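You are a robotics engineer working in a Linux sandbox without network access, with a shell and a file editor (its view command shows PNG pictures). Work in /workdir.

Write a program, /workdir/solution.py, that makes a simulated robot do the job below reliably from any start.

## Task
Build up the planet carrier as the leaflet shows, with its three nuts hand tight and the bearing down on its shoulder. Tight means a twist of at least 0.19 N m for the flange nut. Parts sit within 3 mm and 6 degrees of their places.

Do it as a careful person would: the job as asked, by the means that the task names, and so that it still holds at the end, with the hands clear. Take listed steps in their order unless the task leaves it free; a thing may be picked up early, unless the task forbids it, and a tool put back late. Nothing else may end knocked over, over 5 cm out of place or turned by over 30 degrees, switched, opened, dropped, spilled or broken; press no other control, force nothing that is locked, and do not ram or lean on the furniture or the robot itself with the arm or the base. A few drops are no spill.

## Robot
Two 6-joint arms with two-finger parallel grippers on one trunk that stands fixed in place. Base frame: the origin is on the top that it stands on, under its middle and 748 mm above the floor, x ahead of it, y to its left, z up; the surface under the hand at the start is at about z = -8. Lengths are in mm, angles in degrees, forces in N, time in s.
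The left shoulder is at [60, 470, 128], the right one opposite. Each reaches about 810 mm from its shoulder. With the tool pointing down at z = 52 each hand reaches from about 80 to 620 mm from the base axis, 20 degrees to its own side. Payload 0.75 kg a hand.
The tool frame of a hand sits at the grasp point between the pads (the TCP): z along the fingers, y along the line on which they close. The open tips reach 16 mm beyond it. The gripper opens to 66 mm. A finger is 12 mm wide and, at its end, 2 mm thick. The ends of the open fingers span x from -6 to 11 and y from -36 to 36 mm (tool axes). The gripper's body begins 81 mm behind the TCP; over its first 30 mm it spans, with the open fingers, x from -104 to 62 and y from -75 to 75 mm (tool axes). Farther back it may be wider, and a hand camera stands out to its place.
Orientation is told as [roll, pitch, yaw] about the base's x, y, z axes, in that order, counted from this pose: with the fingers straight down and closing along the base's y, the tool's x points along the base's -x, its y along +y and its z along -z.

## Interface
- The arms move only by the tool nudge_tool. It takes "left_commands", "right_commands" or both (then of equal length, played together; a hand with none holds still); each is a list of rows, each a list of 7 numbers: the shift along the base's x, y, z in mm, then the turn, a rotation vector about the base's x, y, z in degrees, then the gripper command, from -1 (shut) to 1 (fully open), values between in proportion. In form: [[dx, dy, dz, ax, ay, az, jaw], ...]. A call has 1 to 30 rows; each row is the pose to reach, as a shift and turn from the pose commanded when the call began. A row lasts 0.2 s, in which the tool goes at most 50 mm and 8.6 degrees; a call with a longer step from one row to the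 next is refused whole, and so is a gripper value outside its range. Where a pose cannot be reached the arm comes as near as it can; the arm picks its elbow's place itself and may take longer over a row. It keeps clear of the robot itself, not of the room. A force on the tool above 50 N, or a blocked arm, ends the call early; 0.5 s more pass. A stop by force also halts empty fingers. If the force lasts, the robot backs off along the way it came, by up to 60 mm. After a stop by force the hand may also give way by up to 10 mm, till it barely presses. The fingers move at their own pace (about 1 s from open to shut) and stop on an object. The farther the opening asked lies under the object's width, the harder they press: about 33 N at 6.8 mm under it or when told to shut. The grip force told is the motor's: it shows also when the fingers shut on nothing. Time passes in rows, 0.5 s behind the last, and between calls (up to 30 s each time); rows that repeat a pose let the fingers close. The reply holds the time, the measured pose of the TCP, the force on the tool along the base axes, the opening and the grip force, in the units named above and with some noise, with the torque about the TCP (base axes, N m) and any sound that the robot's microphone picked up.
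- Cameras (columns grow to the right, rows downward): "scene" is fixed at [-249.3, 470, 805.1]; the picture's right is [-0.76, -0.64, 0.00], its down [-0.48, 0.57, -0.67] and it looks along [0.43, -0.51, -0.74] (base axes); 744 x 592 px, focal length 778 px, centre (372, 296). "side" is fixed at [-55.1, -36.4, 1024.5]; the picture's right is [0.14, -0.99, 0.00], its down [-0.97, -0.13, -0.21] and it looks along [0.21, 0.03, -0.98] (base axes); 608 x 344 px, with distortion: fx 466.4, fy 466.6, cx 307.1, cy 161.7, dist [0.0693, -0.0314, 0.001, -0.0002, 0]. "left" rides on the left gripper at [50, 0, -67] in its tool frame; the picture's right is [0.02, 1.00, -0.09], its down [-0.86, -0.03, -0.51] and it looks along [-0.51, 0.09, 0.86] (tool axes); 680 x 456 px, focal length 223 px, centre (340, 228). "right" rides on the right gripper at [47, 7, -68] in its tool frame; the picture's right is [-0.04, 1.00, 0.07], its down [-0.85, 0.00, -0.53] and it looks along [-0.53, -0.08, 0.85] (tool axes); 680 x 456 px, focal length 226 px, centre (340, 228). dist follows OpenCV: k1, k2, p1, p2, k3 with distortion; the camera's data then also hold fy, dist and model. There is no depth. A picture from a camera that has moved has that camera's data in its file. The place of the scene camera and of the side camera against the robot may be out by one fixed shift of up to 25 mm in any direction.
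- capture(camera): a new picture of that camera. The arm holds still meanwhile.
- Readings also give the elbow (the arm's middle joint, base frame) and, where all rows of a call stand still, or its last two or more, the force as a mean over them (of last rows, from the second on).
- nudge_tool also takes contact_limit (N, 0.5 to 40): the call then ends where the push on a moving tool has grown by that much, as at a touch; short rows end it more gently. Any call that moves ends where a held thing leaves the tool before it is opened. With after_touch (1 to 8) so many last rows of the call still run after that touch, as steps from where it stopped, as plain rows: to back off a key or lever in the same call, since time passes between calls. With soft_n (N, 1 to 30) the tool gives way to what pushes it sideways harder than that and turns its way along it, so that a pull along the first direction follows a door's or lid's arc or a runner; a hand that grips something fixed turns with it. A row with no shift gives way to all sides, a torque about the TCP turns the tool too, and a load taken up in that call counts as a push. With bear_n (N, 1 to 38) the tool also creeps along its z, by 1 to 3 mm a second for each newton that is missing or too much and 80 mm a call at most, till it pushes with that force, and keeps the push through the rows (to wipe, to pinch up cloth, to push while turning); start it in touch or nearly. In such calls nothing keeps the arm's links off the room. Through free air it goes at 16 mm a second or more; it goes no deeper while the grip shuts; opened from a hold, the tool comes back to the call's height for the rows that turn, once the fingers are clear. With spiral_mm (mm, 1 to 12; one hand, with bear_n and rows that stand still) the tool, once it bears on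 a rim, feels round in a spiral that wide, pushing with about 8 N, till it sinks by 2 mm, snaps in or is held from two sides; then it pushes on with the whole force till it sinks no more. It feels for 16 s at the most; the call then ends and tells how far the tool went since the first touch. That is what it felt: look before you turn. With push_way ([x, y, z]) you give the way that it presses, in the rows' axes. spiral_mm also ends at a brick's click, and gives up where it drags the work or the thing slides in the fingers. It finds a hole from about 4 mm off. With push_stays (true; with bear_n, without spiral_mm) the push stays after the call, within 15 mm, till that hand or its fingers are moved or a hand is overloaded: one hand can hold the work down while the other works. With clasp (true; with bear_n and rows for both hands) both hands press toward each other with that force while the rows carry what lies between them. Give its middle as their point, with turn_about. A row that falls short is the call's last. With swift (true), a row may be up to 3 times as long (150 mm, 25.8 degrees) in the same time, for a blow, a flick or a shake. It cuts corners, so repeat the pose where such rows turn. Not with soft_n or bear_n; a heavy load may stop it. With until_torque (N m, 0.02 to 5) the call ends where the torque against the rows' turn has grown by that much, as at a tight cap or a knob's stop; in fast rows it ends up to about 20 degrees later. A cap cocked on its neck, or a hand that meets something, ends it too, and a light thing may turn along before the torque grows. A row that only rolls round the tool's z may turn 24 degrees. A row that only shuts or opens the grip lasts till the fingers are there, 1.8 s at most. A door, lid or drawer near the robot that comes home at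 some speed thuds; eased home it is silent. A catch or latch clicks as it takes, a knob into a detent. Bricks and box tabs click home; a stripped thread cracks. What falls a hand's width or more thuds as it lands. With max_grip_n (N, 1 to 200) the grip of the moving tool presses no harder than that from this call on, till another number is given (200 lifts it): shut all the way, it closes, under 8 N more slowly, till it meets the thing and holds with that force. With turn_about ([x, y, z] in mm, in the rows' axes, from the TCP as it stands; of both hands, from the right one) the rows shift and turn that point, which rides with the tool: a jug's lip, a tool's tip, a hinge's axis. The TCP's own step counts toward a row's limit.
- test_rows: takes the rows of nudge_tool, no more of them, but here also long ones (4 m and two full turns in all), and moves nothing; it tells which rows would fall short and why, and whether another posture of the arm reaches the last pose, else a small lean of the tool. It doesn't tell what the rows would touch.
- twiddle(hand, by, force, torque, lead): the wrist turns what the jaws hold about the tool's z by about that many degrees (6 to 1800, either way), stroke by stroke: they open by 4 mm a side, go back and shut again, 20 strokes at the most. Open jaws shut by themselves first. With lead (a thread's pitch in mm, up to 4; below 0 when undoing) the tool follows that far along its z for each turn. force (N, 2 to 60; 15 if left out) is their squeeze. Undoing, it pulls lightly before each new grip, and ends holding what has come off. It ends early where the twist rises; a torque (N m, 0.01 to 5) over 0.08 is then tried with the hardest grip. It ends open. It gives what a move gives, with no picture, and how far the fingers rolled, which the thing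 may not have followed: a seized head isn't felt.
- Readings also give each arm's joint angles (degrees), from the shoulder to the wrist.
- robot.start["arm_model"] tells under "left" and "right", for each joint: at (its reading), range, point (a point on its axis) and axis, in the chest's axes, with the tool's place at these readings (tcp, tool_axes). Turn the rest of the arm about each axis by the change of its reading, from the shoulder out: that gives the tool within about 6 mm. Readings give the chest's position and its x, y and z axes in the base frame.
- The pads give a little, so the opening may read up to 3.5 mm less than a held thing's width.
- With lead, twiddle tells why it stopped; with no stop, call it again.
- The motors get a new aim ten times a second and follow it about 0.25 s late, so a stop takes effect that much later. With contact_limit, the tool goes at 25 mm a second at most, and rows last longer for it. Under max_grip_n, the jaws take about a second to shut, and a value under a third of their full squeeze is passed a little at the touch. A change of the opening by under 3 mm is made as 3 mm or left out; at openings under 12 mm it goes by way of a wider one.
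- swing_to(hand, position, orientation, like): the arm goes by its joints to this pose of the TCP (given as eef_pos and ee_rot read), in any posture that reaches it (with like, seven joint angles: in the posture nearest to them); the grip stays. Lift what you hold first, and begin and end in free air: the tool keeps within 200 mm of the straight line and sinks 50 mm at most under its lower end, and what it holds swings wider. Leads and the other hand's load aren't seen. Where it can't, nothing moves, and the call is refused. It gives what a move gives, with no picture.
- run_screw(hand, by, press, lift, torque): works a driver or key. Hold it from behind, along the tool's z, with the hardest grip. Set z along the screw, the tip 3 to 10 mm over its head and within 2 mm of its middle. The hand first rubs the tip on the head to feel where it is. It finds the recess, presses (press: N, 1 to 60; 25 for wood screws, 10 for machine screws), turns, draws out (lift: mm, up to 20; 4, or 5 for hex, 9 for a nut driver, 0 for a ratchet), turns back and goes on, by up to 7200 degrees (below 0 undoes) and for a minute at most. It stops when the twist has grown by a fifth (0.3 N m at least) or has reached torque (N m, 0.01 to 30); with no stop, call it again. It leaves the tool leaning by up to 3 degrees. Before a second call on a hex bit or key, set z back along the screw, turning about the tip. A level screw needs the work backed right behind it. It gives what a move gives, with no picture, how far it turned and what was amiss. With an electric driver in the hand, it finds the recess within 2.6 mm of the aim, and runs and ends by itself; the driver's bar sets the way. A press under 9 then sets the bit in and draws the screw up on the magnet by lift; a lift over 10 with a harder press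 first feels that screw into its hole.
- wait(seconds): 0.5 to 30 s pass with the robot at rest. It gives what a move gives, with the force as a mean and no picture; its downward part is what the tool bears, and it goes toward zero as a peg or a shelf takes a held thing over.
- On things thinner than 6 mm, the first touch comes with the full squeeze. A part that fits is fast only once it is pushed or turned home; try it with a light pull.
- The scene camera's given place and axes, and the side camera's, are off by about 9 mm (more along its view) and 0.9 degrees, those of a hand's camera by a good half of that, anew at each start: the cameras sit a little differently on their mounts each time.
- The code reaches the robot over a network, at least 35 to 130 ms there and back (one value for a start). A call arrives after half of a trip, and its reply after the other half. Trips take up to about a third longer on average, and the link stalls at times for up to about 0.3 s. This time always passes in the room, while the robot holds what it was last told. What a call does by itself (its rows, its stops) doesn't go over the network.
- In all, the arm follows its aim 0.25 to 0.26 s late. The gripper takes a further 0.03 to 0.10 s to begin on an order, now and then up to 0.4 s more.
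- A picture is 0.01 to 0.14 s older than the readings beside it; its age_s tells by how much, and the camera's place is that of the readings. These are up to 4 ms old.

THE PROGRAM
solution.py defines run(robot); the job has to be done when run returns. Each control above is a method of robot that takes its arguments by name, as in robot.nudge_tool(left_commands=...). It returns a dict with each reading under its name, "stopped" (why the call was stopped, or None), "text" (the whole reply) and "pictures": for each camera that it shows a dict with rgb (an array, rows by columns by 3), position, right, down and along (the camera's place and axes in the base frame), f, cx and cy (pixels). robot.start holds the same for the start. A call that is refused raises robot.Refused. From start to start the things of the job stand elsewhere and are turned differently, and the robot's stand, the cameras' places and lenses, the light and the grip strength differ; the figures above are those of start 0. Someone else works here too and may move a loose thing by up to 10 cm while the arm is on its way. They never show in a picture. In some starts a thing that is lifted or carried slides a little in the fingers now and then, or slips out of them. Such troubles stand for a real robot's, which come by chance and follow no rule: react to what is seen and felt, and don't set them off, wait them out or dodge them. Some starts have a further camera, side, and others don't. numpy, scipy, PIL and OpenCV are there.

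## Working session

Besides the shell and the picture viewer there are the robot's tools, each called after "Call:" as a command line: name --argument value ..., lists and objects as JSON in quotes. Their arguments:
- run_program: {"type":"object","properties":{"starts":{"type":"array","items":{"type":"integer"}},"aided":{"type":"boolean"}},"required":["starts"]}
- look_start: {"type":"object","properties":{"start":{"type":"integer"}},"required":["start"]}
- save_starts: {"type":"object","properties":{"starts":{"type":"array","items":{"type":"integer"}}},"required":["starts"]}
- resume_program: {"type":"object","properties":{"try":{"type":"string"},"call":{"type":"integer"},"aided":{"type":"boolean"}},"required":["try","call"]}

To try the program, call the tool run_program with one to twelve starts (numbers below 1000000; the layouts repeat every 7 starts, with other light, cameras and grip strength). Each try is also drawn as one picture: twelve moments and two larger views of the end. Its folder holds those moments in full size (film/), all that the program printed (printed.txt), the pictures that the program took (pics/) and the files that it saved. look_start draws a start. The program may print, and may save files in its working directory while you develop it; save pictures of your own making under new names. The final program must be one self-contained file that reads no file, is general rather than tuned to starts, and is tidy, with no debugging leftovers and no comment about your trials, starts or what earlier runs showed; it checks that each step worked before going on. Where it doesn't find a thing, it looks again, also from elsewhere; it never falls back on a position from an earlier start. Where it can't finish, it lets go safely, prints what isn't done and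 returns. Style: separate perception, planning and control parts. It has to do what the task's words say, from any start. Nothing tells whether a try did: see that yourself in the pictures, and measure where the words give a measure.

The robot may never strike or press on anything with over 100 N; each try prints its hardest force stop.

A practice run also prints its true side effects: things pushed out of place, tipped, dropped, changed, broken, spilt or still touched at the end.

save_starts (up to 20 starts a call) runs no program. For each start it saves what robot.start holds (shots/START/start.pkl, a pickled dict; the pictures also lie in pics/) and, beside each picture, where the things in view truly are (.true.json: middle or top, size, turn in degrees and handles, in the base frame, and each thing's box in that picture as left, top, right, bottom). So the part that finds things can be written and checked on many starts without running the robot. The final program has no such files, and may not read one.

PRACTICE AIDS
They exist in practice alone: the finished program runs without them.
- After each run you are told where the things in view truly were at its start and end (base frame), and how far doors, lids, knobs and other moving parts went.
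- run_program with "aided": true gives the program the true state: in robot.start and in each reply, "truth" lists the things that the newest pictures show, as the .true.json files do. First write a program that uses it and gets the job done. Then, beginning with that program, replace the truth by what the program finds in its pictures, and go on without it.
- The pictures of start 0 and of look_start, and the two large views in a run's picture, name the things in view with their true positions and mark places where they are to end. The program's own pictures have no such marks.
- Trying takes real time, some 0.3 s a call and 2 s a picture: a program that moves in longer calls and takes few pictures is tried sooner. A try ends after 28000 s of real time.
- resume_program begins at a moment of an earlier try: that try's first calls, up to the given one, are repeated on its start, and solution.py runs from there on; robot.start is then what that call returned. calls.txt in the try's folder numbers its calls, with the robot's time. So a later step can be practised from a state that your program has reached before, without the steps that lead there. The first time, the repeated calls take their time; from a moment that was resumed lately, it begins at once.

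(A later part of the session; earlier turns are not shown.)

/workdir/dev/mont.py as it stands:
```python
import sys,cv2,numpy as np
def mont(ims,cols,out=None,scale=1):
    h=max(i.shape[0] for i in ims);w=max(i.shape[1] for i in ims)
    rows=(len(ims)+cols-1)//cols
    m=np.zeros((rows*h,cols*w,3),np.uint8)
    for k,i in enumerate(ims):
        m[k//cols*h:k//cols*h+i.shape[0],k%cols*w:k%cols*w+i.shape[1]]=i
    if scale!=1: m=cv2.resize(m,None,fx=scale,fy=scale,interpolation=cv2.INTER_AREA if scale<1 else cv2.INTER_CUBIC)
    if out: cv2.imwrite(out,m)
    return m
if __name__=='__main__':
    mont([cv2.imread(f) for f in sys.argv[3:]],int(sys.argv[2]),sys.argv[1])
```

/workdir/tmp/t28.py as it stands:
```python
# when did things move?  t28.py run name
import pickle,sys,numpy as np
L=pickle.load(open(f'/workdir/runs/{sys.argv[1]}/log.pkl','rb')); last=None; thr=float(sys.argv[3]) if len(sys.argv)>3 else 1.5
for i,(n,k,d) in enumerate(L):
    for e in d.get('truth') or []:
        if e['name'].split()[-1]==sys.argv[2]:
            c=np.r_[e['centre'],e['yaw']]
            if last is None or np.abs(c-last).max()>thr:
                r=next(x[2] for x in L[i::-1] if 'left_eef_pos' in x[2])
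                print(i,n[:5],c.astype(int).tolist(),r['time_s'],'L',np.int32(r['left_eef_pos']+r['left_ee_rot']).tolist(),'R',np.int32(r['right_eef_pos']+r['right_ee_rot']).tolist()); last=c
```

Call:
run_program --starts '[36,37,41]' --aided true

```text
start 36: the program ran to its end; ended at 2486 s after 1896 calls; force stops 0; side effects: none; picture: runs/026_start36/film.png
truly, at the start (base frame, mm): planet pin middle [77.0, 27.0, 17.0], turned -42.0 degrees; flanged bush middle [149.0, 44.0, 8.0], turned -101.0 degrees; planet gear middle [273.0, 51.0, 7.0], turned -43.0 degrees; planet pin middle [197.0, 217.0, 17.0], turned -94.0 degrees; flanged bush middle [104.0, 110.0, 8.0], turned -68.0 degrees; planet gear middle [281.0, 183.0, 7.0], turned -81.0 degrees; planet pin middle [39.0, 90.0, 17.0], turned -62.0 degrees; flanged bush middle [7.0, 217.0, 8.0], turned -81.0 degrees; planet gear middle [178.0, 269.0, 7.0], turned -17.0 degrees; carrier cover middle [295.0, -251.0, 15.0], turned -59.0 degrees; blue-sealed bearing middle [216.0, -459.0, 2.0], turned -51.0 degrees; flange nut middle [54.0, -96.0, 2.0], turned -101.0 degrees; flange nut middle [33.0, -261.0, 2.0], turned -54.0 degrees; flange nut middle [120.0, -237.0, 2.0], turned -95.0 degrees; leaflet middle [522.0, -101.0, 127.0], turned -92.0 degrees; planet carrier middle [230.0, -57.0, 25.0], turned -105.0 degrees
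truly, at the end (base frame, mm): planet pin middle [209.0, -59.0, 18.0], turned 16.0 degrees; flanged bush middle [276.0, -57.0, 21.0], turned -130.0 degrees; planet gear middle [276.0, -57.0, 23.0], turned 154.0 degrees; planet pin middle [276.0, -57.0, 18.0], turned 16.0 degrees; flanged bush middle [241.0, 0.0, 21.0], turned -26.0 degrees; planet gear middle [241.0, 0.0, 23.0], turned -26.0 degrees; planet pin middle [241.0, 0.0, 18.0], turned 92.0 degrees; flanged bush middle [209.0, -59.0, 21.0], turned 160.0 degrees; planet gear middle [209.0, -59.0, 23.0], turned 162.0 degrees; carrier cover middle [242.0, -39.0, 53.0], turned 2.0 degrees; blue-sealed bearing middle [242.0, -39.0, 61.0], turned -51.0 degrees; flange nut middle [243.0, -88.0, 46.0], turned -134.0 degrees; flange nut middle [199.0, -16.0, 46.0], turned 167.0 degrees; flange nut middle [284.0, -13.0, 46.0], turned 48.0 degrees; planet carrier middle [242.0, -39.0, 25.0], turned -118.0 degrees; leaflet middle [522.0, -101.0, 127.0], turned -92.0 degrees
152 help pin 0
229 the arm stopped in row 7 (right hand): the held thing left the tool; t
276 help pin 90
289 the pin has moved
297 help pin 90
346 help pin 90
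456 help pin 0
tamp gear 14.8
tamp gear 14.5
tamp gear 16.7
twist 0.31
twist 0.29
1508 help nut 0
twist 0.3
1797 the bearing is gone
tamp bearing 0.1
The carrier is built up.

start 37: the program ran to its end; ended at 1834 s after 1448 calls; force stops 0; side effects: none; picture: runs/026_start37/film.png
truly, at the start (base frame, mm): planet pin middle [41.0, 150.0, 15.0], turned -67.0 degrees; flanged bush middle [128.0, 170.0, 5.0], turned -100.0 degrees; planet gear middle [232.0, 158.0, 4.0], turned -69.0 degrees; planet pin middle [62.0, 198.0, 15.0], turned -106.0 degrees; flanged bush middle [113.0, 236.0, 5.0], turned -108.0 degrees; planet gear middle [170.0, 266.0, 4.0], turned -87.0 degrees; planet pin middle [2.0, 231.0, 15.0], turned -112.0 degrees; flanged bush middle [92.0, 291.0, 5.0], turned -117.0 degrees; planet gear middle [250.0, 384.0, 4.0], turned -37.0 degrees; carrier cover middle [205.0, -234.0, 13.0], turned -73.0 degrees; blue-sealed bearing middle [271.0, -346.0, -1.0], turned -78.0 degrees; flange nut middle [8.0, -83.0, -1.0], turned -34.0 degrees; flange nut middle [24.0, -221.0, -1.0], turned -81.0 degrees; flange nut middle [76.0, -305.0, -1.0], turned -127.0 degrees; leaflet middle [417.0, 145.0, 117.0], turned -72.0 degrees; planet carrier middle [218.0, -6.0, 24.0], turned -99.0 degrees
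truly, at the end (base frame, mm): planet pin middle [203.0, 33.0, 17.0], turned -23.0 degrees; flanged bush middle [259.0, -11.0, 19.0], turned -109.0 degrees; planet gear middle [259.0, -12.0, 21.0], turned -82.0 degrees; planet pin middle [259.0, -11.0, 17.0], turned -95.0 degrees; flanged bush middle [203.0, 33.0, 19.0], turned -166.0 degrees; planet gear middle [203.0, 32.0, 21.0], turned -43.0 degrees; planet pin middle [193.0, -38.0, 17.0], turned -72.0 degrees; flanged bush middle [192.0, -38.0, 19.0], turned -95.0 degrees; planet gear middle [193.0, -38.0, 21.0], turned 11.0 degrees; carrier cover middle [218.0, -5.0, 53.0], turned -98.0 degrees; blue-sealed bearing middle [218.0, -5.0, 61.0], turned 94.0 degrees; flange nut middle [237.0, -54.0, 46.0], turned -10.0 degrees; flange nut middle [250.0, 36.0, 46.0], turned 173.0 degrees; flange nut middle [166.0, 2.0, 46.0], turned 112.0 degrees; leaflet middle [417.0, 145.0, 117.0], turned -72.0 degrees; planet carrier middle [218.0, -5.0, 24.0], turned -98.0 degrees
twist 0.29
twist 0.37
1113 help nut 0
twist 0.32
tamp bearing 0.1
The carrier is built up.

start 41: the program ran to its end; ended at 1707 s after 1375 calls; force stops 0; side effects: none; picture: runs/026_start41/film.png
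truly, at the start (base frame, mm): planet pin middle [73.0, 182.0, 16.0], turned -97.0 degrees; flanged bush middle [188.0, 120.0, 7.0], turned -78.0 degrees; planet gear middle [103.0, 320.0, 5.0], turned -61.0 degrees; planet pin middle [18.0, 145.0, 16.0], turned -72.0 degrees; flanged bush middle [126.0, 262.0, 7.0], turned -107.0 degrees; planet gear middle [270.0, 254.0, 5.0], turned -109.0 degrees; planet pin middle [93.0, 219.0, 16.0], turned -135.0 degrees; flanged bush middle [275.0, 147.0, 7.0], turned -80.0 degrees; planet gear middle [319.0, 343.0, 5.0], turned -48.0 degrees; carrier cover middle [248.0, -206.0, 14.0], turned -89.0 degrees; blue-sealed bearing middle [191.0, -341.0, 0.0], turned -95.0 degrees; flange nut middle [73.0, -130.0, 1.0], turned -95.0 degrees; flange nut middle [23.0, -129.0, 1.0], turned -123.0 degrees; flange nut middle [23.0, -180.0, 1.0], turned -128.0 degrees; leaflet middle [453.0, 61.0, 127.0], turned -93.0 degrees; planet carrier middle [175.0, -30.0, 25.0], turned -74.0 degrees
truly, at the end (base frame, mm): planet pin middle [218.0, -17.0, 18.0], turned -82.0 degrees; flanged bush middle [218.0, -18.0, 21.0], turned -81.0 degrees; planet gear middle [149.0, 0.0, 22.0], turned 33.0 degrees; planet pin middle [168.0, -68.0, 18.0], turned -68.0 degrees; flanged bush middle [168.0, -68.0, 21.0], turned -71.0 degrees; planet gear middle [218.0, -18.0, 22.0], turned -134.0 degrees; planet pin middle [149.0, 0.0, 18.0], turned -159.0 degrees; flanged bush middle [149.0, 0.0, 21.0], turned -121.0 degrees; planet gear middle [168.0, -68.0, 22.0], turned 98.0 degrees; carrier cover middle [179.0, -28.0, 54.0], turned -75.0 degrees; blue-sealed bearing middle [179.0, -28.0, 62.0], turned -58.0 degrees; flange nut middle [191.0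, 22.0, 47.0], turned -80.0 degrees; flange nut middle [128.0, -42.0, 47.0], turned -82.0 degrees; flange nut middle [215.0, -65.0, 47.0], turned 158.0 degrees; planet carrier middle [178.0, -28.0, 25.0], turned -75.0 degrees; leaflet middle [453.0, 61.0, 127.0], turned -93.0 degrees
twist 0.29
twist 0.32
twist 0.32
tamp bearing -0.2
The carrier is built up.
```

```bash
cd /workdir && for k in 36 37 41; do echo == $k; grep -E "steady|HOLD|helper|tighten|turned|SWING" runs/026_start$k/dbg.txt | cut -c1-120; done; python3 dev/mont.py tmp/v.jpg 3 runs/026_start36/ov/*both.jpg runs/026_start37/ov/*both.jpg; python3 tmp/t28.py 026_start36 carrier 2 | tail -20
```

```text
== 36
steady 40.93067169103506 [  90.   10.  138. -112.   46. -112.] [66. 39. 63.  2. 77. 37.]
HOLD 1264 [ 0.17 -0.29 -0.78]
 tighten 31.9 [276.9 -14.4  57.4] 18.4 0.14 0 15.4
 tighten 29.7 [277.3 -15.1  57.4] 19.2 0.18 0 15.4
 tighten 27.3 [277.2 -15.1  57.4] 17.9 0.22 0 15.4
 tighten 25.9 [277.6 -15.8  57.5] 23.7 0.31 0 15.4
helper [0.6, -2.7, 13.1]
steady 32.14853910996612 [ 39.  18. 123.  77.  59. 129.] [ 75.  36.  69.   2.  75. -81.]
HOLD 1469 [-0.22  0.24  0.09]
 tighten -83.3 [189.8 -23.2  58.2] 17.1 0.22 0 15.4
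 tighten -85.5 [189.8 -23.2  58. ] 18.3 0.24 0 15.4
 tighten -87.9 [189.8 -23.   57.7] 17.5 0.25 0 15.7
 tighten -89.1 [189.8 -23.   57.7] 25.0 0.29 0 15.7
helper [-0.4, 0.2, 14.2]
turned -3.5177152506172082 [ 4.41  2.19 -0.19] 0.7342951045925743 0.17491014244135378
steady 35.22959501117626 [ 53.  19. 122. 107.  39. 121.] [  65.   21.   95.   -4.   66. -137.]
HOLD 1739 [-0.31  0.81  0.68]
 tighten -133.5 [244.6 -84.6  58.7] 17.8 0.19 0 15.4
 tighten -131.3 [244.5 -84.5  58.4] 17.2 0.18 0 15.4
 tighten -128.9 [244.4 -84.4  58.2] 17.9 0.25 0 15.4
 tighten -128.0 [244.3 -84.4  58.2] 26.5 0.26 0 15.4
 tighten -125.7 [244.1 -84.   58.2] 26.2 0.3 0 15.4
helper [-1.0, 2.5, 12.7]
== 37
steady 49.66277841005622 [  91.   13.  133. -107.   42. -118.] [65. 28. 82.  2. 71. 26.]
HOLD 865 [0.17 0.36 0.11]
 tighten 25.0 [254.8  35.5  59.8] 17.8 0.29 0 16.3
helper [0.1, -3.0, 11.9]
steady 28.93578823599766 [ 51.  13. 133. 108.  41. 119.] [76. 29. 81.  2. 71. 97.]
HOLD 1065 [ 0.42  0.23 -0.99]
 tighten 93.9 [171.7   3.7  59.1] 17.4 0.23 0 16.3
 tighten 91.8 [171.7   3.8  58.8] 17.3 0.37 0 16.6
helper [0.0, -3.3, 13.8]
steady 38.29303399295087 [ 51.  14. 131. 109.  42. 116.] [  67.   24.   89.    0.   67. -137.]
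HOLD 1317 [0.04 0.82 0.16]
 tighten -134.8 [237.4 -54.8  58.5] 17.8 0.24 0 16.3
 tighten -132.4 [237.4 -54.7  58.4] 17.5 0.28 0 16.3
 tighten -129.9 [237.3 -54.6  58.2] 17.3 0.32 0 16.3
helper [-1.5, 1.4, 16.0]
== 41
steady 47.06872373164734 [ 53.   9. 139. 106.  44. -45.] [73. 27. 85.  1. 69. 87.]
HOLD 829 [-0.31  0.35  0.71]
 tighten 84.1 [196.5  23.9  59.9] 17.7 0.17 0 16.1
 tighten 81.7 [196.6  23.8  59.9] 16.6 0.29 0 16.1
helper [-0.6, -3.4, 10.7]
steady 46.03388441201377 [ 49.  33.  95.  66.  74. 135.] [ 81.  21.  95.  -2.  65. 124.]
HOLD 1062 [-0.26  0.46 -0.39]
 tighten 124.4 [132.5 -43.1  62.3] 21.0 0.1 0 16.1
 tighten 126.9 [132.3 -43.1  62.3] 18.9 0.23 0 16.1
 tighten 129.0 [132.2 -43.2  62.2] 22.1 0.25 0 16.1
 tighten 130.8 [132.2 -43.3  62.2] 24.4 0.26 0 16.1
 tighten 133.3 [132.1 -43.4  62. ] 28.3 0.25 0 16.4
 tighten 135.4 [132.1 -43.6  61.8] 27.1 0.32 0 16.4
helper [1.3, 2.8, 12.8]
steady 37.46201718377357 [  93.   15.  129. -104.   41.  137.] [ 69.  21.  94.  -2.  66. 119.]
HOLD 1251 [-0.72 -0.33  0.76]
 tighten 119.9 [221.2 -65.5  61.2] 19.6 0.32 0 16.1
helper [-0.2, 0.8, 10.9]
0 start [230, -57, 25, -105] 0.0 L [349, 42, 206, 1, 0, 0] R [308, -282, 274, 0, 1, 0]
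560 nudge [232, -54, 25, -105] 780.2 L [182, 285, 197, -2, 1, -57] R [211, -83, 39, -2, 4, 105]
564 nudge [233, -51, 25, -105] 784.3 L [182, 285, 197, -2, 1, -57] R [212, -79, 33, -2, 3, 105]
911 nudge [234, -54, 25, -105] 1163.2 L [224, -17, 46, -2, 0, -17] R [193, -302, 203, -4, 2, 51]
932 nudge [235, -57, 25, -105] 1185.6 L [224, -20, 63, -2, 0, -17] R [193, -302, 203, -4, 2, 51]
1094 nudge [236, -54, 25, -105] 1365.5 L [183, 281, 203, -2, 0, -57] R [245, -53, 87, -4, 3, 83]
1232 nudge [233, -51, 25, -110] 1566.6 L [183, 281, 203, -2, 0, -57] R [278, -21, 56, -2, 3, 89]
1413 nudge [235, -50, 25, -113] 1829.3 L [184, 281, 201, -2, 0, -57] R [199, -34, 57, 4, 1, -145]
1485 nudge [235, -47, 25, -113] 1930.5 L [183, -29, 59, 0, -2, -156] R [241, -104, 46, -58, 6, -149]
1686 nudge [236, -44, 25, -114] 2212.7 L [181, 285, 199, -2, 0, -56] R [251, -95, 60, 3, 1, -155]
1691 nudge [237, -41, 25, -113] 2221.4 L [181, 285, 199, -2, 0, -56] R [251, -96, 59, -2, 3, 105]
1711 nudge [241, -40, 25, -118] 2251.6 L [181, 284, 199, -2, 0, -56] R [252, -93, 57, 0, 4, 142]
```

View /workdir/tmp/v.jpg

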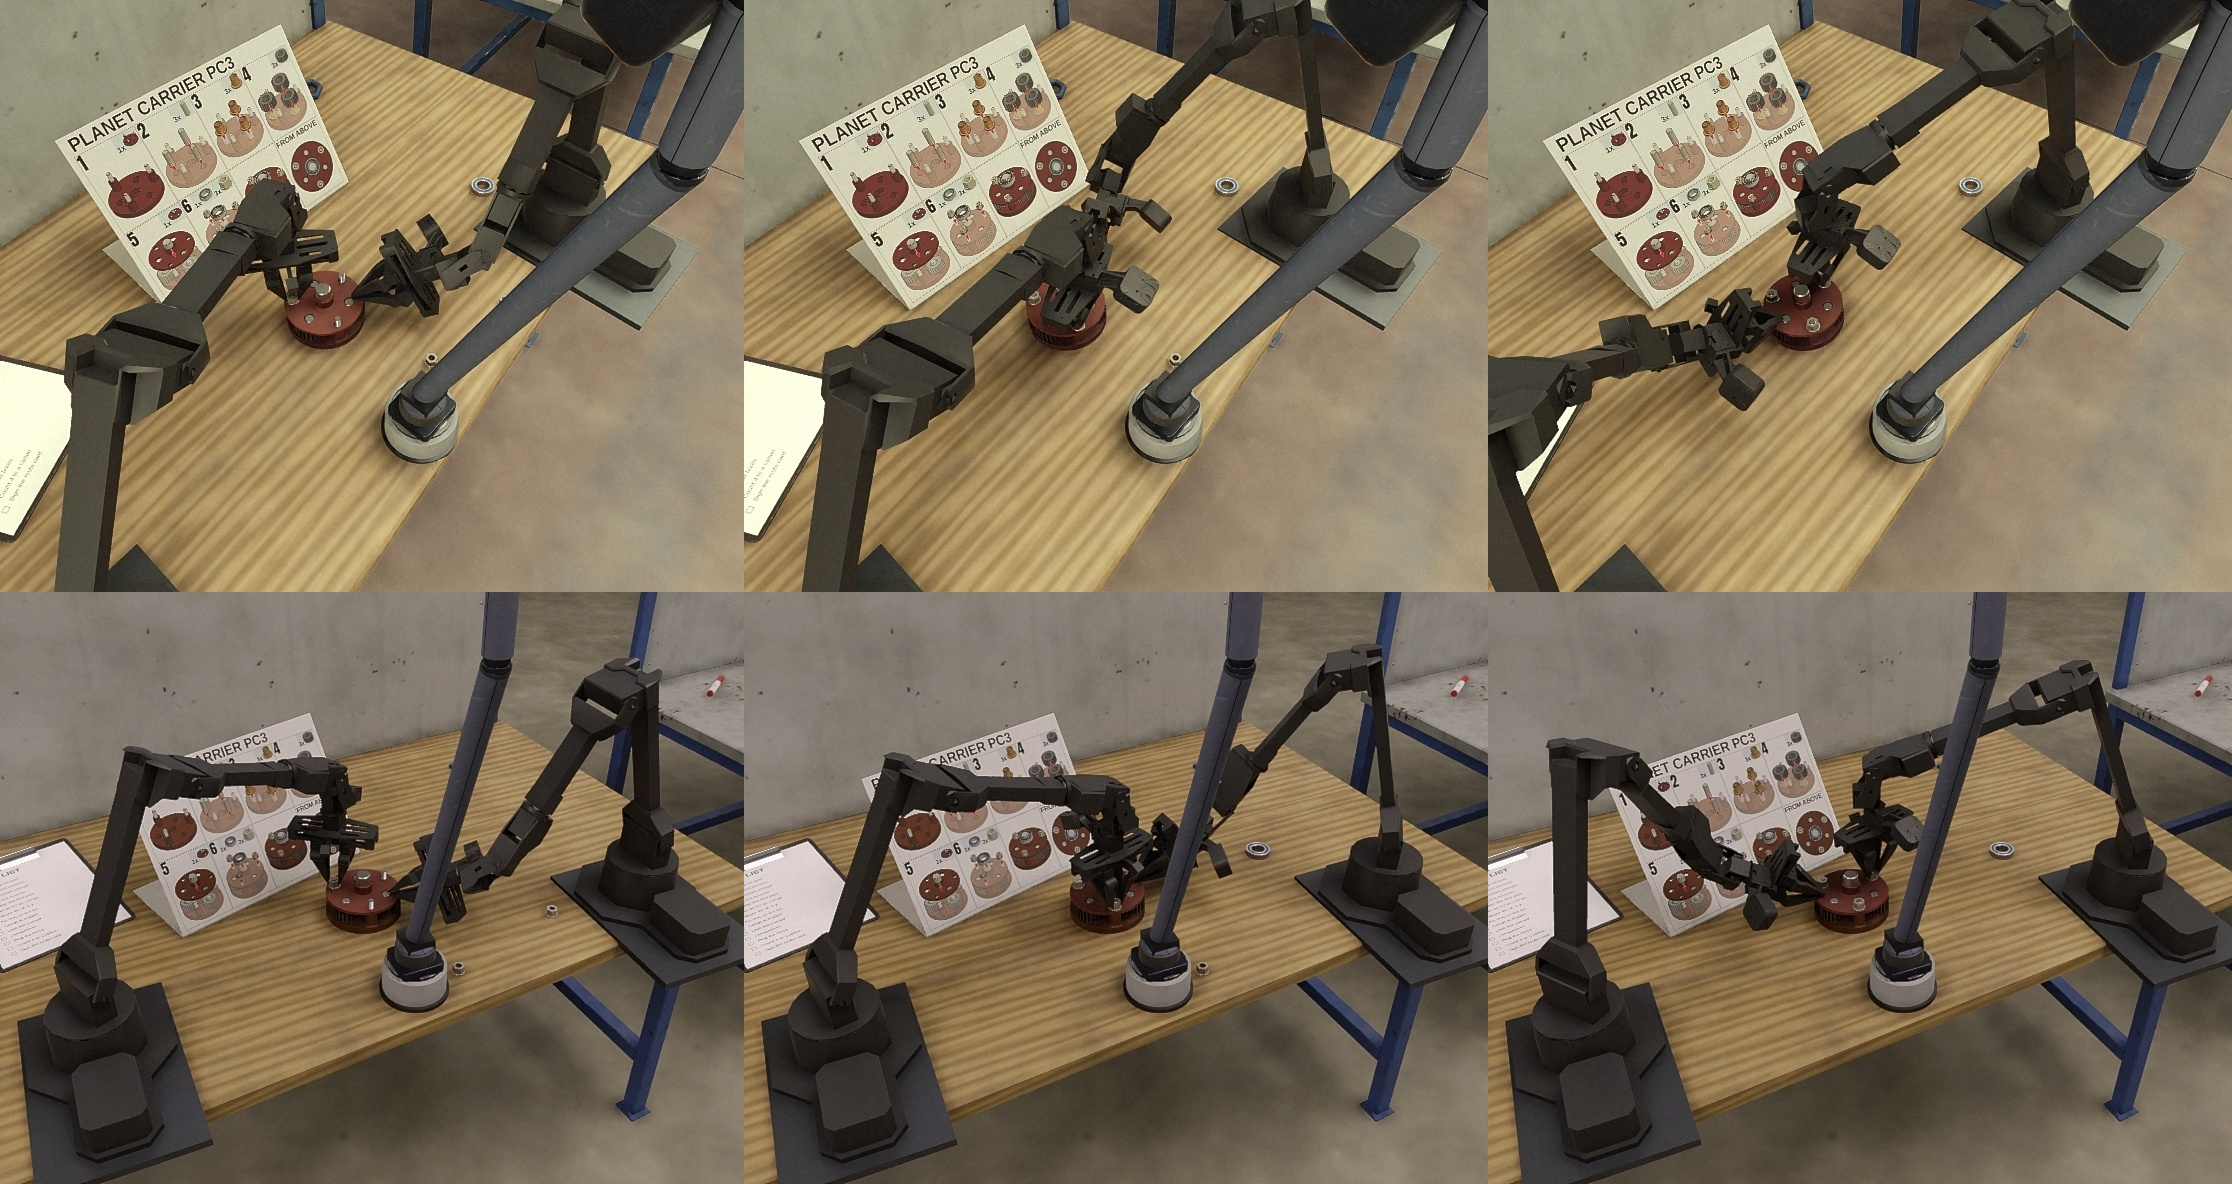

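```bash
cd /workdir; dev/build.sh; awk 'length>100{print FILENAME":"FNR": "length}' solution.py | wc -l; awk 'length>100' solution.py; sed -n 1,95p src/10_shapes.py; sed -n 1,120p src/30_vision.py
```

```text
37
    points = [radius * heading(2 * np.pi * i / count) + UP * z for i in range(count) for z in heights]
                curves.append((levels + (x, y, 0) + radius * heading(angle), np.tile(UP, (count, 1))))
                          swing(np.eye(3), self.shoulder, eye), slide(self._link_ways(tool, pivots)),
        bands = [np.exp(-0.5 * ((np.linalg.norm(offsets, axis=2) - r) / 0.7) ** 2) for r, _ in marks]
        """For each level shift, the least and the most by which the part must rise to lie on top."""
                             np.int32((skin[:, :2] - self.corner) / self.PITCH + 0.5) @ self.strides)
                            key=lambda view: apart(view.project(probe.pose.p), view.centre * (1, 0.6)))
        """A guess fitted freely, or as it would rest by itself if that fits as well, and its score."""
        score = agreement(part, views, others, self.DOUBT) - 0.06 if least < 3 and most > -3 else 0.0
        searches = [Search(Part(shape, Pose.upright(tile, self.carrier.pose.yaw), self.scale), views,
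        level = part.at(Pose.upright((*part.pose.p[:2], z), part.pose.yaw)) if part.is_upright else part
            carrier.pose = max(carrier, turned, key=lambda part: agreement(part, [view], [nut])).pose
        pinches.append((line, np.ptp(spread), part.middle + line * (spread.max() + spread.min()) / 2, False))
        columns = columns[(columns[:, 3] > points[:, 2].min()) & (apart(columns[:, :3], tool.p) < 330)]
                self.viewpoint(chain, self.scene.carrier.pose.p, height + more, *np.radians([turn, *tilt]))
            tools = [tool.shifted(bulge * np.sin(phase) * heading(azimuth(tool.p)) - sag(chain, tool))
    # ---- parts that can't be mounted from where they are -------------------------------------------
                         key=lambda option: apart(option[0].shoulder, part.pose.p) / 100 - option[1][0])
                release = kind not in hopeless and self._release(chain, part, load, width, lean, spots)
                    yield merit - 5 * final ** 2 - (rest + fall) / 9, tool, width, opening, final, rest
        """Whether a part that is let go in a pose stands then, or can be taken from its head's side."""
    # ---- screwing ----------------------------------------------------------------------------------
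            merits = self._rate(chain, tools, nut.width, ()) + self._rate(chain, ends, nut.width, ())
                room = gap(points, np.insert(press.apply(gripper_points(SLIGHTLY_OPEN)), 2, 0.0, axis=1))
        """Poses with the fingertips just over the cover, far from a nut, and the hand leaning back."""
            for way, turn in itertools.product((-70, -50, -30, 30, 50, 70), (0, 50, -50, 100, -100)):
        return [tool for tool, merit in zip(tools, self._rate(chain, tools, 0.0, ())) if merit > -np.inf]
        self.q = self.chain.joints_of(read_camera(picture) @ self.chain.told_mount.inverse(), self.q)
        """Sinks along the plumb line to about the goal, ever slower; False if it meets something."""
        """Pushes straight down till the tip has sunk by `depth` or no longer sinks under `force`."""
                push = min(push + np.clip(0.6 * (force + 1.5 - load), -3, 2 + push / 2), 1.3 * force)
            pose = self.planner.viewpoint(chain, np.array([x, y * np.sign(chain.shoulder[1])]), 175.0)
        """What may be a missing part: first near where it was lost, then in wider and wider looks."""
        if self.shape not in self.scene.missing() or apart(self.scene.lost_at, self.seated.pose.p) > 90:
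        if self.shape is not COVER and scene.follow(scene.carrier, view, [hidden_by], trust) is None:
        """Presses on the part with the fingertips if it stands proud; on the bearing in any case."""
            goal = next((goal for goal in goals if arm.chain.solve(goal, arm.q) is not None), goals[0])
# ==================================================================================================
# Shapes of the parts and of the gripper
# ==================================================================================================

PLATE_TOP = 13.1
POST_TOP = 38.6
STUD_TOP = 60.8
FLANGE_TOP = 2.5
COVER_TOP = 5.0
SHOULDER_TOP = 20.3
TEETH = 23


def ring(radius, z, count, centre=(0.0, 0.0)):
    """Points and tangents of a level circle."""
    angle = (np.arange(count) + 0.5) * 2 * np.pi / count
    outward = np.c_[np.cos(angle), np.sin(angle), np.zeros(count)]
    return np.r_[centre, z] + radius * outward, np.cross(UP, outward)


def polygon(radii, degrees, z, fractions):
    """Points and tangents of a level polygon whose corners are given in polar form."""
    corners = np.c_[radii * np.cos(degrees * DEG), radii * np.sin(degrees * DEG), z + 0 * degrees]
    sides = np.roll(corners, -1, axis=0) - corners
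    return (np.vstack([corners + sides * f for f in fractions]),
            np.vstack([unit(sides)] * len(fractions)))


def teeth(z):
    degrees = np.add.outer(np.arange(TEETH) * 360 / TEETH, [-4.8, -3.9, -1.6, 1.6, 3.9, 4.8])
    return polygon(np.tile([20.6, 23.0, 25.0, 25.0, 23.0, 20.6], TEETH), degrees.ravel(), z, [0.5])


def ridges(radius, count, heights):
    """Points and tangents of upright edges that stand evenly around the axis."""
    points = [radius * heading(2 * np.pi * i / count) + UP * z for i in range(count) for z in heights]
    return np.array(points), np.tile(UP, (len(points), 1))


def three(radius, degrees):
    return [radius * heading((degrees + 120 * i) * DEG)[:2] for i in range(3)]


PIN_PLACES = three(41.35, 0)
STUD_PLACES = three(52.37, 60)


class Shape:
    """A kind of part at nominal size, with its origin in the middle of its foot.

    rims:      its sharp edges, as points with tangents
    underside: further edges that show only from the side or from below
    solids:    upright cylinders (x, y, radius, bottom, top) that make up its body
    bore:      the radius of the hole along its axis
    marks:     rings (radius, height, weight) by which it is spotted; a negative weight means teeth
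    pinches:   widths and heights at which the pads can take it; the first serves for mounting
    rests:     each tilt in degrees at which it can rest, and up to which tilt it falls into that
    period:    the turn after which it looks the same, None if it is round
    """

    def __init__(self, name, rims, solids, marks, pinches, rests, underside=(), bore=0.0,
                 period=None, smooth=True):
        self.name, self.rims, self.underside, self.marks = name, rims, underside, marks
        self.pinches, self.rests, self.bore, self.period = pinches, rests, bore, period
        self.width, self.pinch = pinches[0][0], UP * pinches[0][1]
        self.solids = np.array(solids, float)
        self.walls = [s for s in self.solids if smooth and s[4] - s[3] > 14]
        self.radius = self.solids[:, 2].max()
        self.height = self.solids[:, 4].max()
        self.skin = np.vstack([
            ring(r, z, 2 + int(r * 1.2), (x, y))[0] for x, y, radius, bottom, top in self.solids
            for r in np.linspace(bore, radius, 2 + int((radius - bore) / 6))
            for z in np.linspace(bottom, top, 2 + int((top - bottom) / 5) * (r == radius))])

    def settling(self, tilt):
        """The tilt at which the part comes to rest if let go at this one, and how far it falls."""
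        if max(self.rests.values()) == 90:
            tilt = min(tilt, 180 - tilt)
        rest = next((rest for rest, limit in self.rests.items() if tilt <= limit), 180)
        return rest, abs(tilt - rest)

    def spun(self):
        """This shape with its edges strewn around the axis, so that its turn doesn't matter."""
        def strewn(curve):
            turns = np.array([rotation(UP * 2.4 * i) for i in range(len(curve[0]))])
            return tuple(np.einsum("ijk,ik->ij", turns, vectors) for vectors in curve)

        spun = copy.copy(self)
        spun.rims, spun.underside = list(map(strewn, self.rims)), list(map(strewn, self.underside))
        return spun

    def joined(self, other, place):
        """This shape with another one mounted on it; edges that turn with that one are left out."""
        whole = copy.copy(self)
        if other.period in (None, self.period):
# ==================================================================================================
# Perception: edges in the hands' pictures
# ==================================================================================================

OPPONENT_COLOURS = np.float32([[0.33, 0.34, 0.33], [1, -1, 0], [0.5, 0.5, -1]])
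FAINT_EDGE = 0.04
STEP = np.float32(1 / 4096)  # of images that are kept as 16-bit integers


def sample(image, pixels):
    """The image at an array of pixel positions."""
    grid = pixels.reshape(len(pixels), -1, 2).astype(np.float32)
    values = cv2.remap(image, grid[..., 0], grid[..., 1], cv2.INTER_LINEAR,
                       borderMode=cv2.BORDER_REPLICATE)
    return values.reshape(pixels.shape[:-1] + image.shape[2:])


def edge_field(image):
    """Each pixel's edge direction as a vector at the doubled angle, of length 1 where clear."""
    gx, gy = cv2.Sobel(image, cv2.CV_32F, 1, 0) / 8, cv2.Sobel(image, cv2.CV_32F, 0, 1) / 8
    xx, yy, xy = (np.einsum("ijk,ijk->ij", a, b) for a, b in ((gx, gx), (gy, gy), (gx, gy)))
    return np.dstack([xx - yy, 2 * xy]) / (xx + yy + (0.75 * FAINT_EDGE) ** 2)[..., None]


def doubled(normals):
    x, y = normals[..., 0], normals[..., 1]
    return np.stack([x * x - y * y, 2 * x * y], axis=-1)


class View:
    """A picture from a hand's camera, with the joint angles at which it was taken."""

    def __init__(self, picture, chain, q, opening):
        self.chain, self.q, self.opening = chain, q, opening
        self.focal = picture["f"]
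        self.centre = np.array([picture["cx"], picture["cy"]]) - 0.5
        smooth = cv2.GaussianBlur(np.asarray(picture["rgb"], np.float32), (0, 0), 0.6)
        image = cv2.transform(np.log(smooth + 20), OPPONENT_COLOURS)
        self.tool, self.camera = chain.tool(q), chain.camera(q)
        covered = np.zeros(image.shape[:2], np.uint8)
        for finger in fingers(opening):
            corners = np.clip(self.project(finger, chain.mount()), -20000, 20000)
            cv2.fillPoly(covered, [np.round(corners).astype(np.int32)], 1)
        covered[[0, -1]] = covered[:, [0, -1]] = 1
        self.free = 1 - cv2.dilate(covered, np.ones((7, 7), np.uint8))
        field = cv2.GaussianBlur(edge_field(image), (0, 0), 1) * self.free[..., None]
        self.image, self.field = np.int16(image / STEP), np.int16(field / STEP)

    def project(self, points, camera=None):
        seen = (camera or self.camera).inverse().apply(points)
        return self.centre + self.focal * seen[..., :2] / np.maximum(seen[..., 2:], 0.1)

    def normals(self, points, tangents, camera=None):
        along = self.project(points + 0.1 * tangents, camera) - self.project(points, camera)
        return unit(np.c_[-along[:, 1], along[:, 0]] + 1e-12)

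    def gradient(self, points, normals, camera=None):
        """Pixels that each edge point moves along its normal per mm of shift."""
        camera = camera or self.camera
        seen = camera.inverse().apply(points)
        depthwise = -(normals * seen[:, :2]).sum(axis=1) / seen[:, 2]
        return (self.focal / seen[:, 2:] * np.c_[normals, depthwise]) @ camera.R.T

    def faces(self, part):
        """Whether the part lies in the picture and steeply enough below the camera."""
        pixel = self.project(part.pose.p)
        inside = (np.abs(pixel - self.centre) < self.centre + part.radius).all()
        return inside and unit(self.camera.p - part.pose.p)[2] > 0.6

    def edges_of(self, part, others=()):
        """The part's edge points that this view shows, and their normals in the picture."""
        eye = self.camera.p
        points, tangents = part.shape.outline(part.local(eye))
        points, tangents = part.point(points), tangents @ part.pose.R.T
        pixels = self.project(points)
        shown = (sample(self.free, pixels) > 0) & ~part.hides(points, eye, -0.05)
        for other in others:
            if other is not part and apart(other.pose.p, part.pose.p) < 160:
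                shown &= ~other.hides(points, eye, 1.0)
        if not part.is_upright:  # rims that are seen edge-on fall together and count only once
            _, singles = np.unique(pixels[shown] // 3 @ (1, 1000), return_index=True)
            shown = np.flatnonzero(shown)[singles]
        return points[shown], self.normals(points[shown], tangents[shown])

    def without(self, parts):
        """This view, blind to the edges that the given parts account for."""
        view = copy.copy(self)
        view.free = self.free.copy()
        for part in filter(self.faces, parts):
            points, normals = self.edges_of(part, parts)
            along = 2.5 * normals[:, ::-1] * (-1, 1)
            strokes = self.project(points)[:, None] + np.stack([along, -along], axis=1)
            cv2.polylines(view.free, list(np.round(strokes).astype(np.int32)), False, 0, 3)
        view.field = self.field * view.free[..., None]
        return view

    def glimpse(self, points, shifts):
        """The edge field at the points, for each of the shifts."""
        seen = (np.float32(self.camera.inverse().apply(points)).T[:, None]
                + np.float32(shifts @ self.camera.R).T[..., None])
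        zoom = np.float32(self.focal) / np.maximum(seen[2], 1)
        x, y = np.float32(self.centre)[:, None, None] + seen[:2] * zoom
        return cv2.remap(self.field, x, y, cv2.INTER_LINEAR) * STEP

    def _profiles(self, pixels, normals, reach):
        steps = np.arange(-reach - 0.5, reach + 0.51, 0.5)
        line = pixels[:, None] + normals[:, None] * steps[:, None]
        aside = 0.6 * np.c_[-normals[:, 1], normals[:, 0]][:, None]
        one, two = sample(self.image, line + aside) * STEP, sample(self.image, line - aside) * STEP
        mean = (one + two) / 2
        across = np.linalg.norm(mean[:, 2:] - mean[:, :-2], axis=2)
        return steps[1:-1], across, np.linalg.norm(one - two, axis=2)[:, 1:-1] / 1.2

    def nearest_edges(self, pixels, normals, spread):
        """How far along each normal the picture has an edge, and how much that counts."""
        steps, across, along = self._profiles(pixels, normals, np.ceil(2 * spread + 1))
        clear = np.maximum(across - along, 0)[:, 1:-1]
        clear *= (across[:, 1:-1] >= across[:, 2:]) & (across[:, 1:-1] > across[:, :-2])
        best = (clear * np.exp(-0.5 * (steps[1:-1] / (1.5 * spread)) ** 2)).argmax(axis=1)
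        rows = np.arange(len(best))
```

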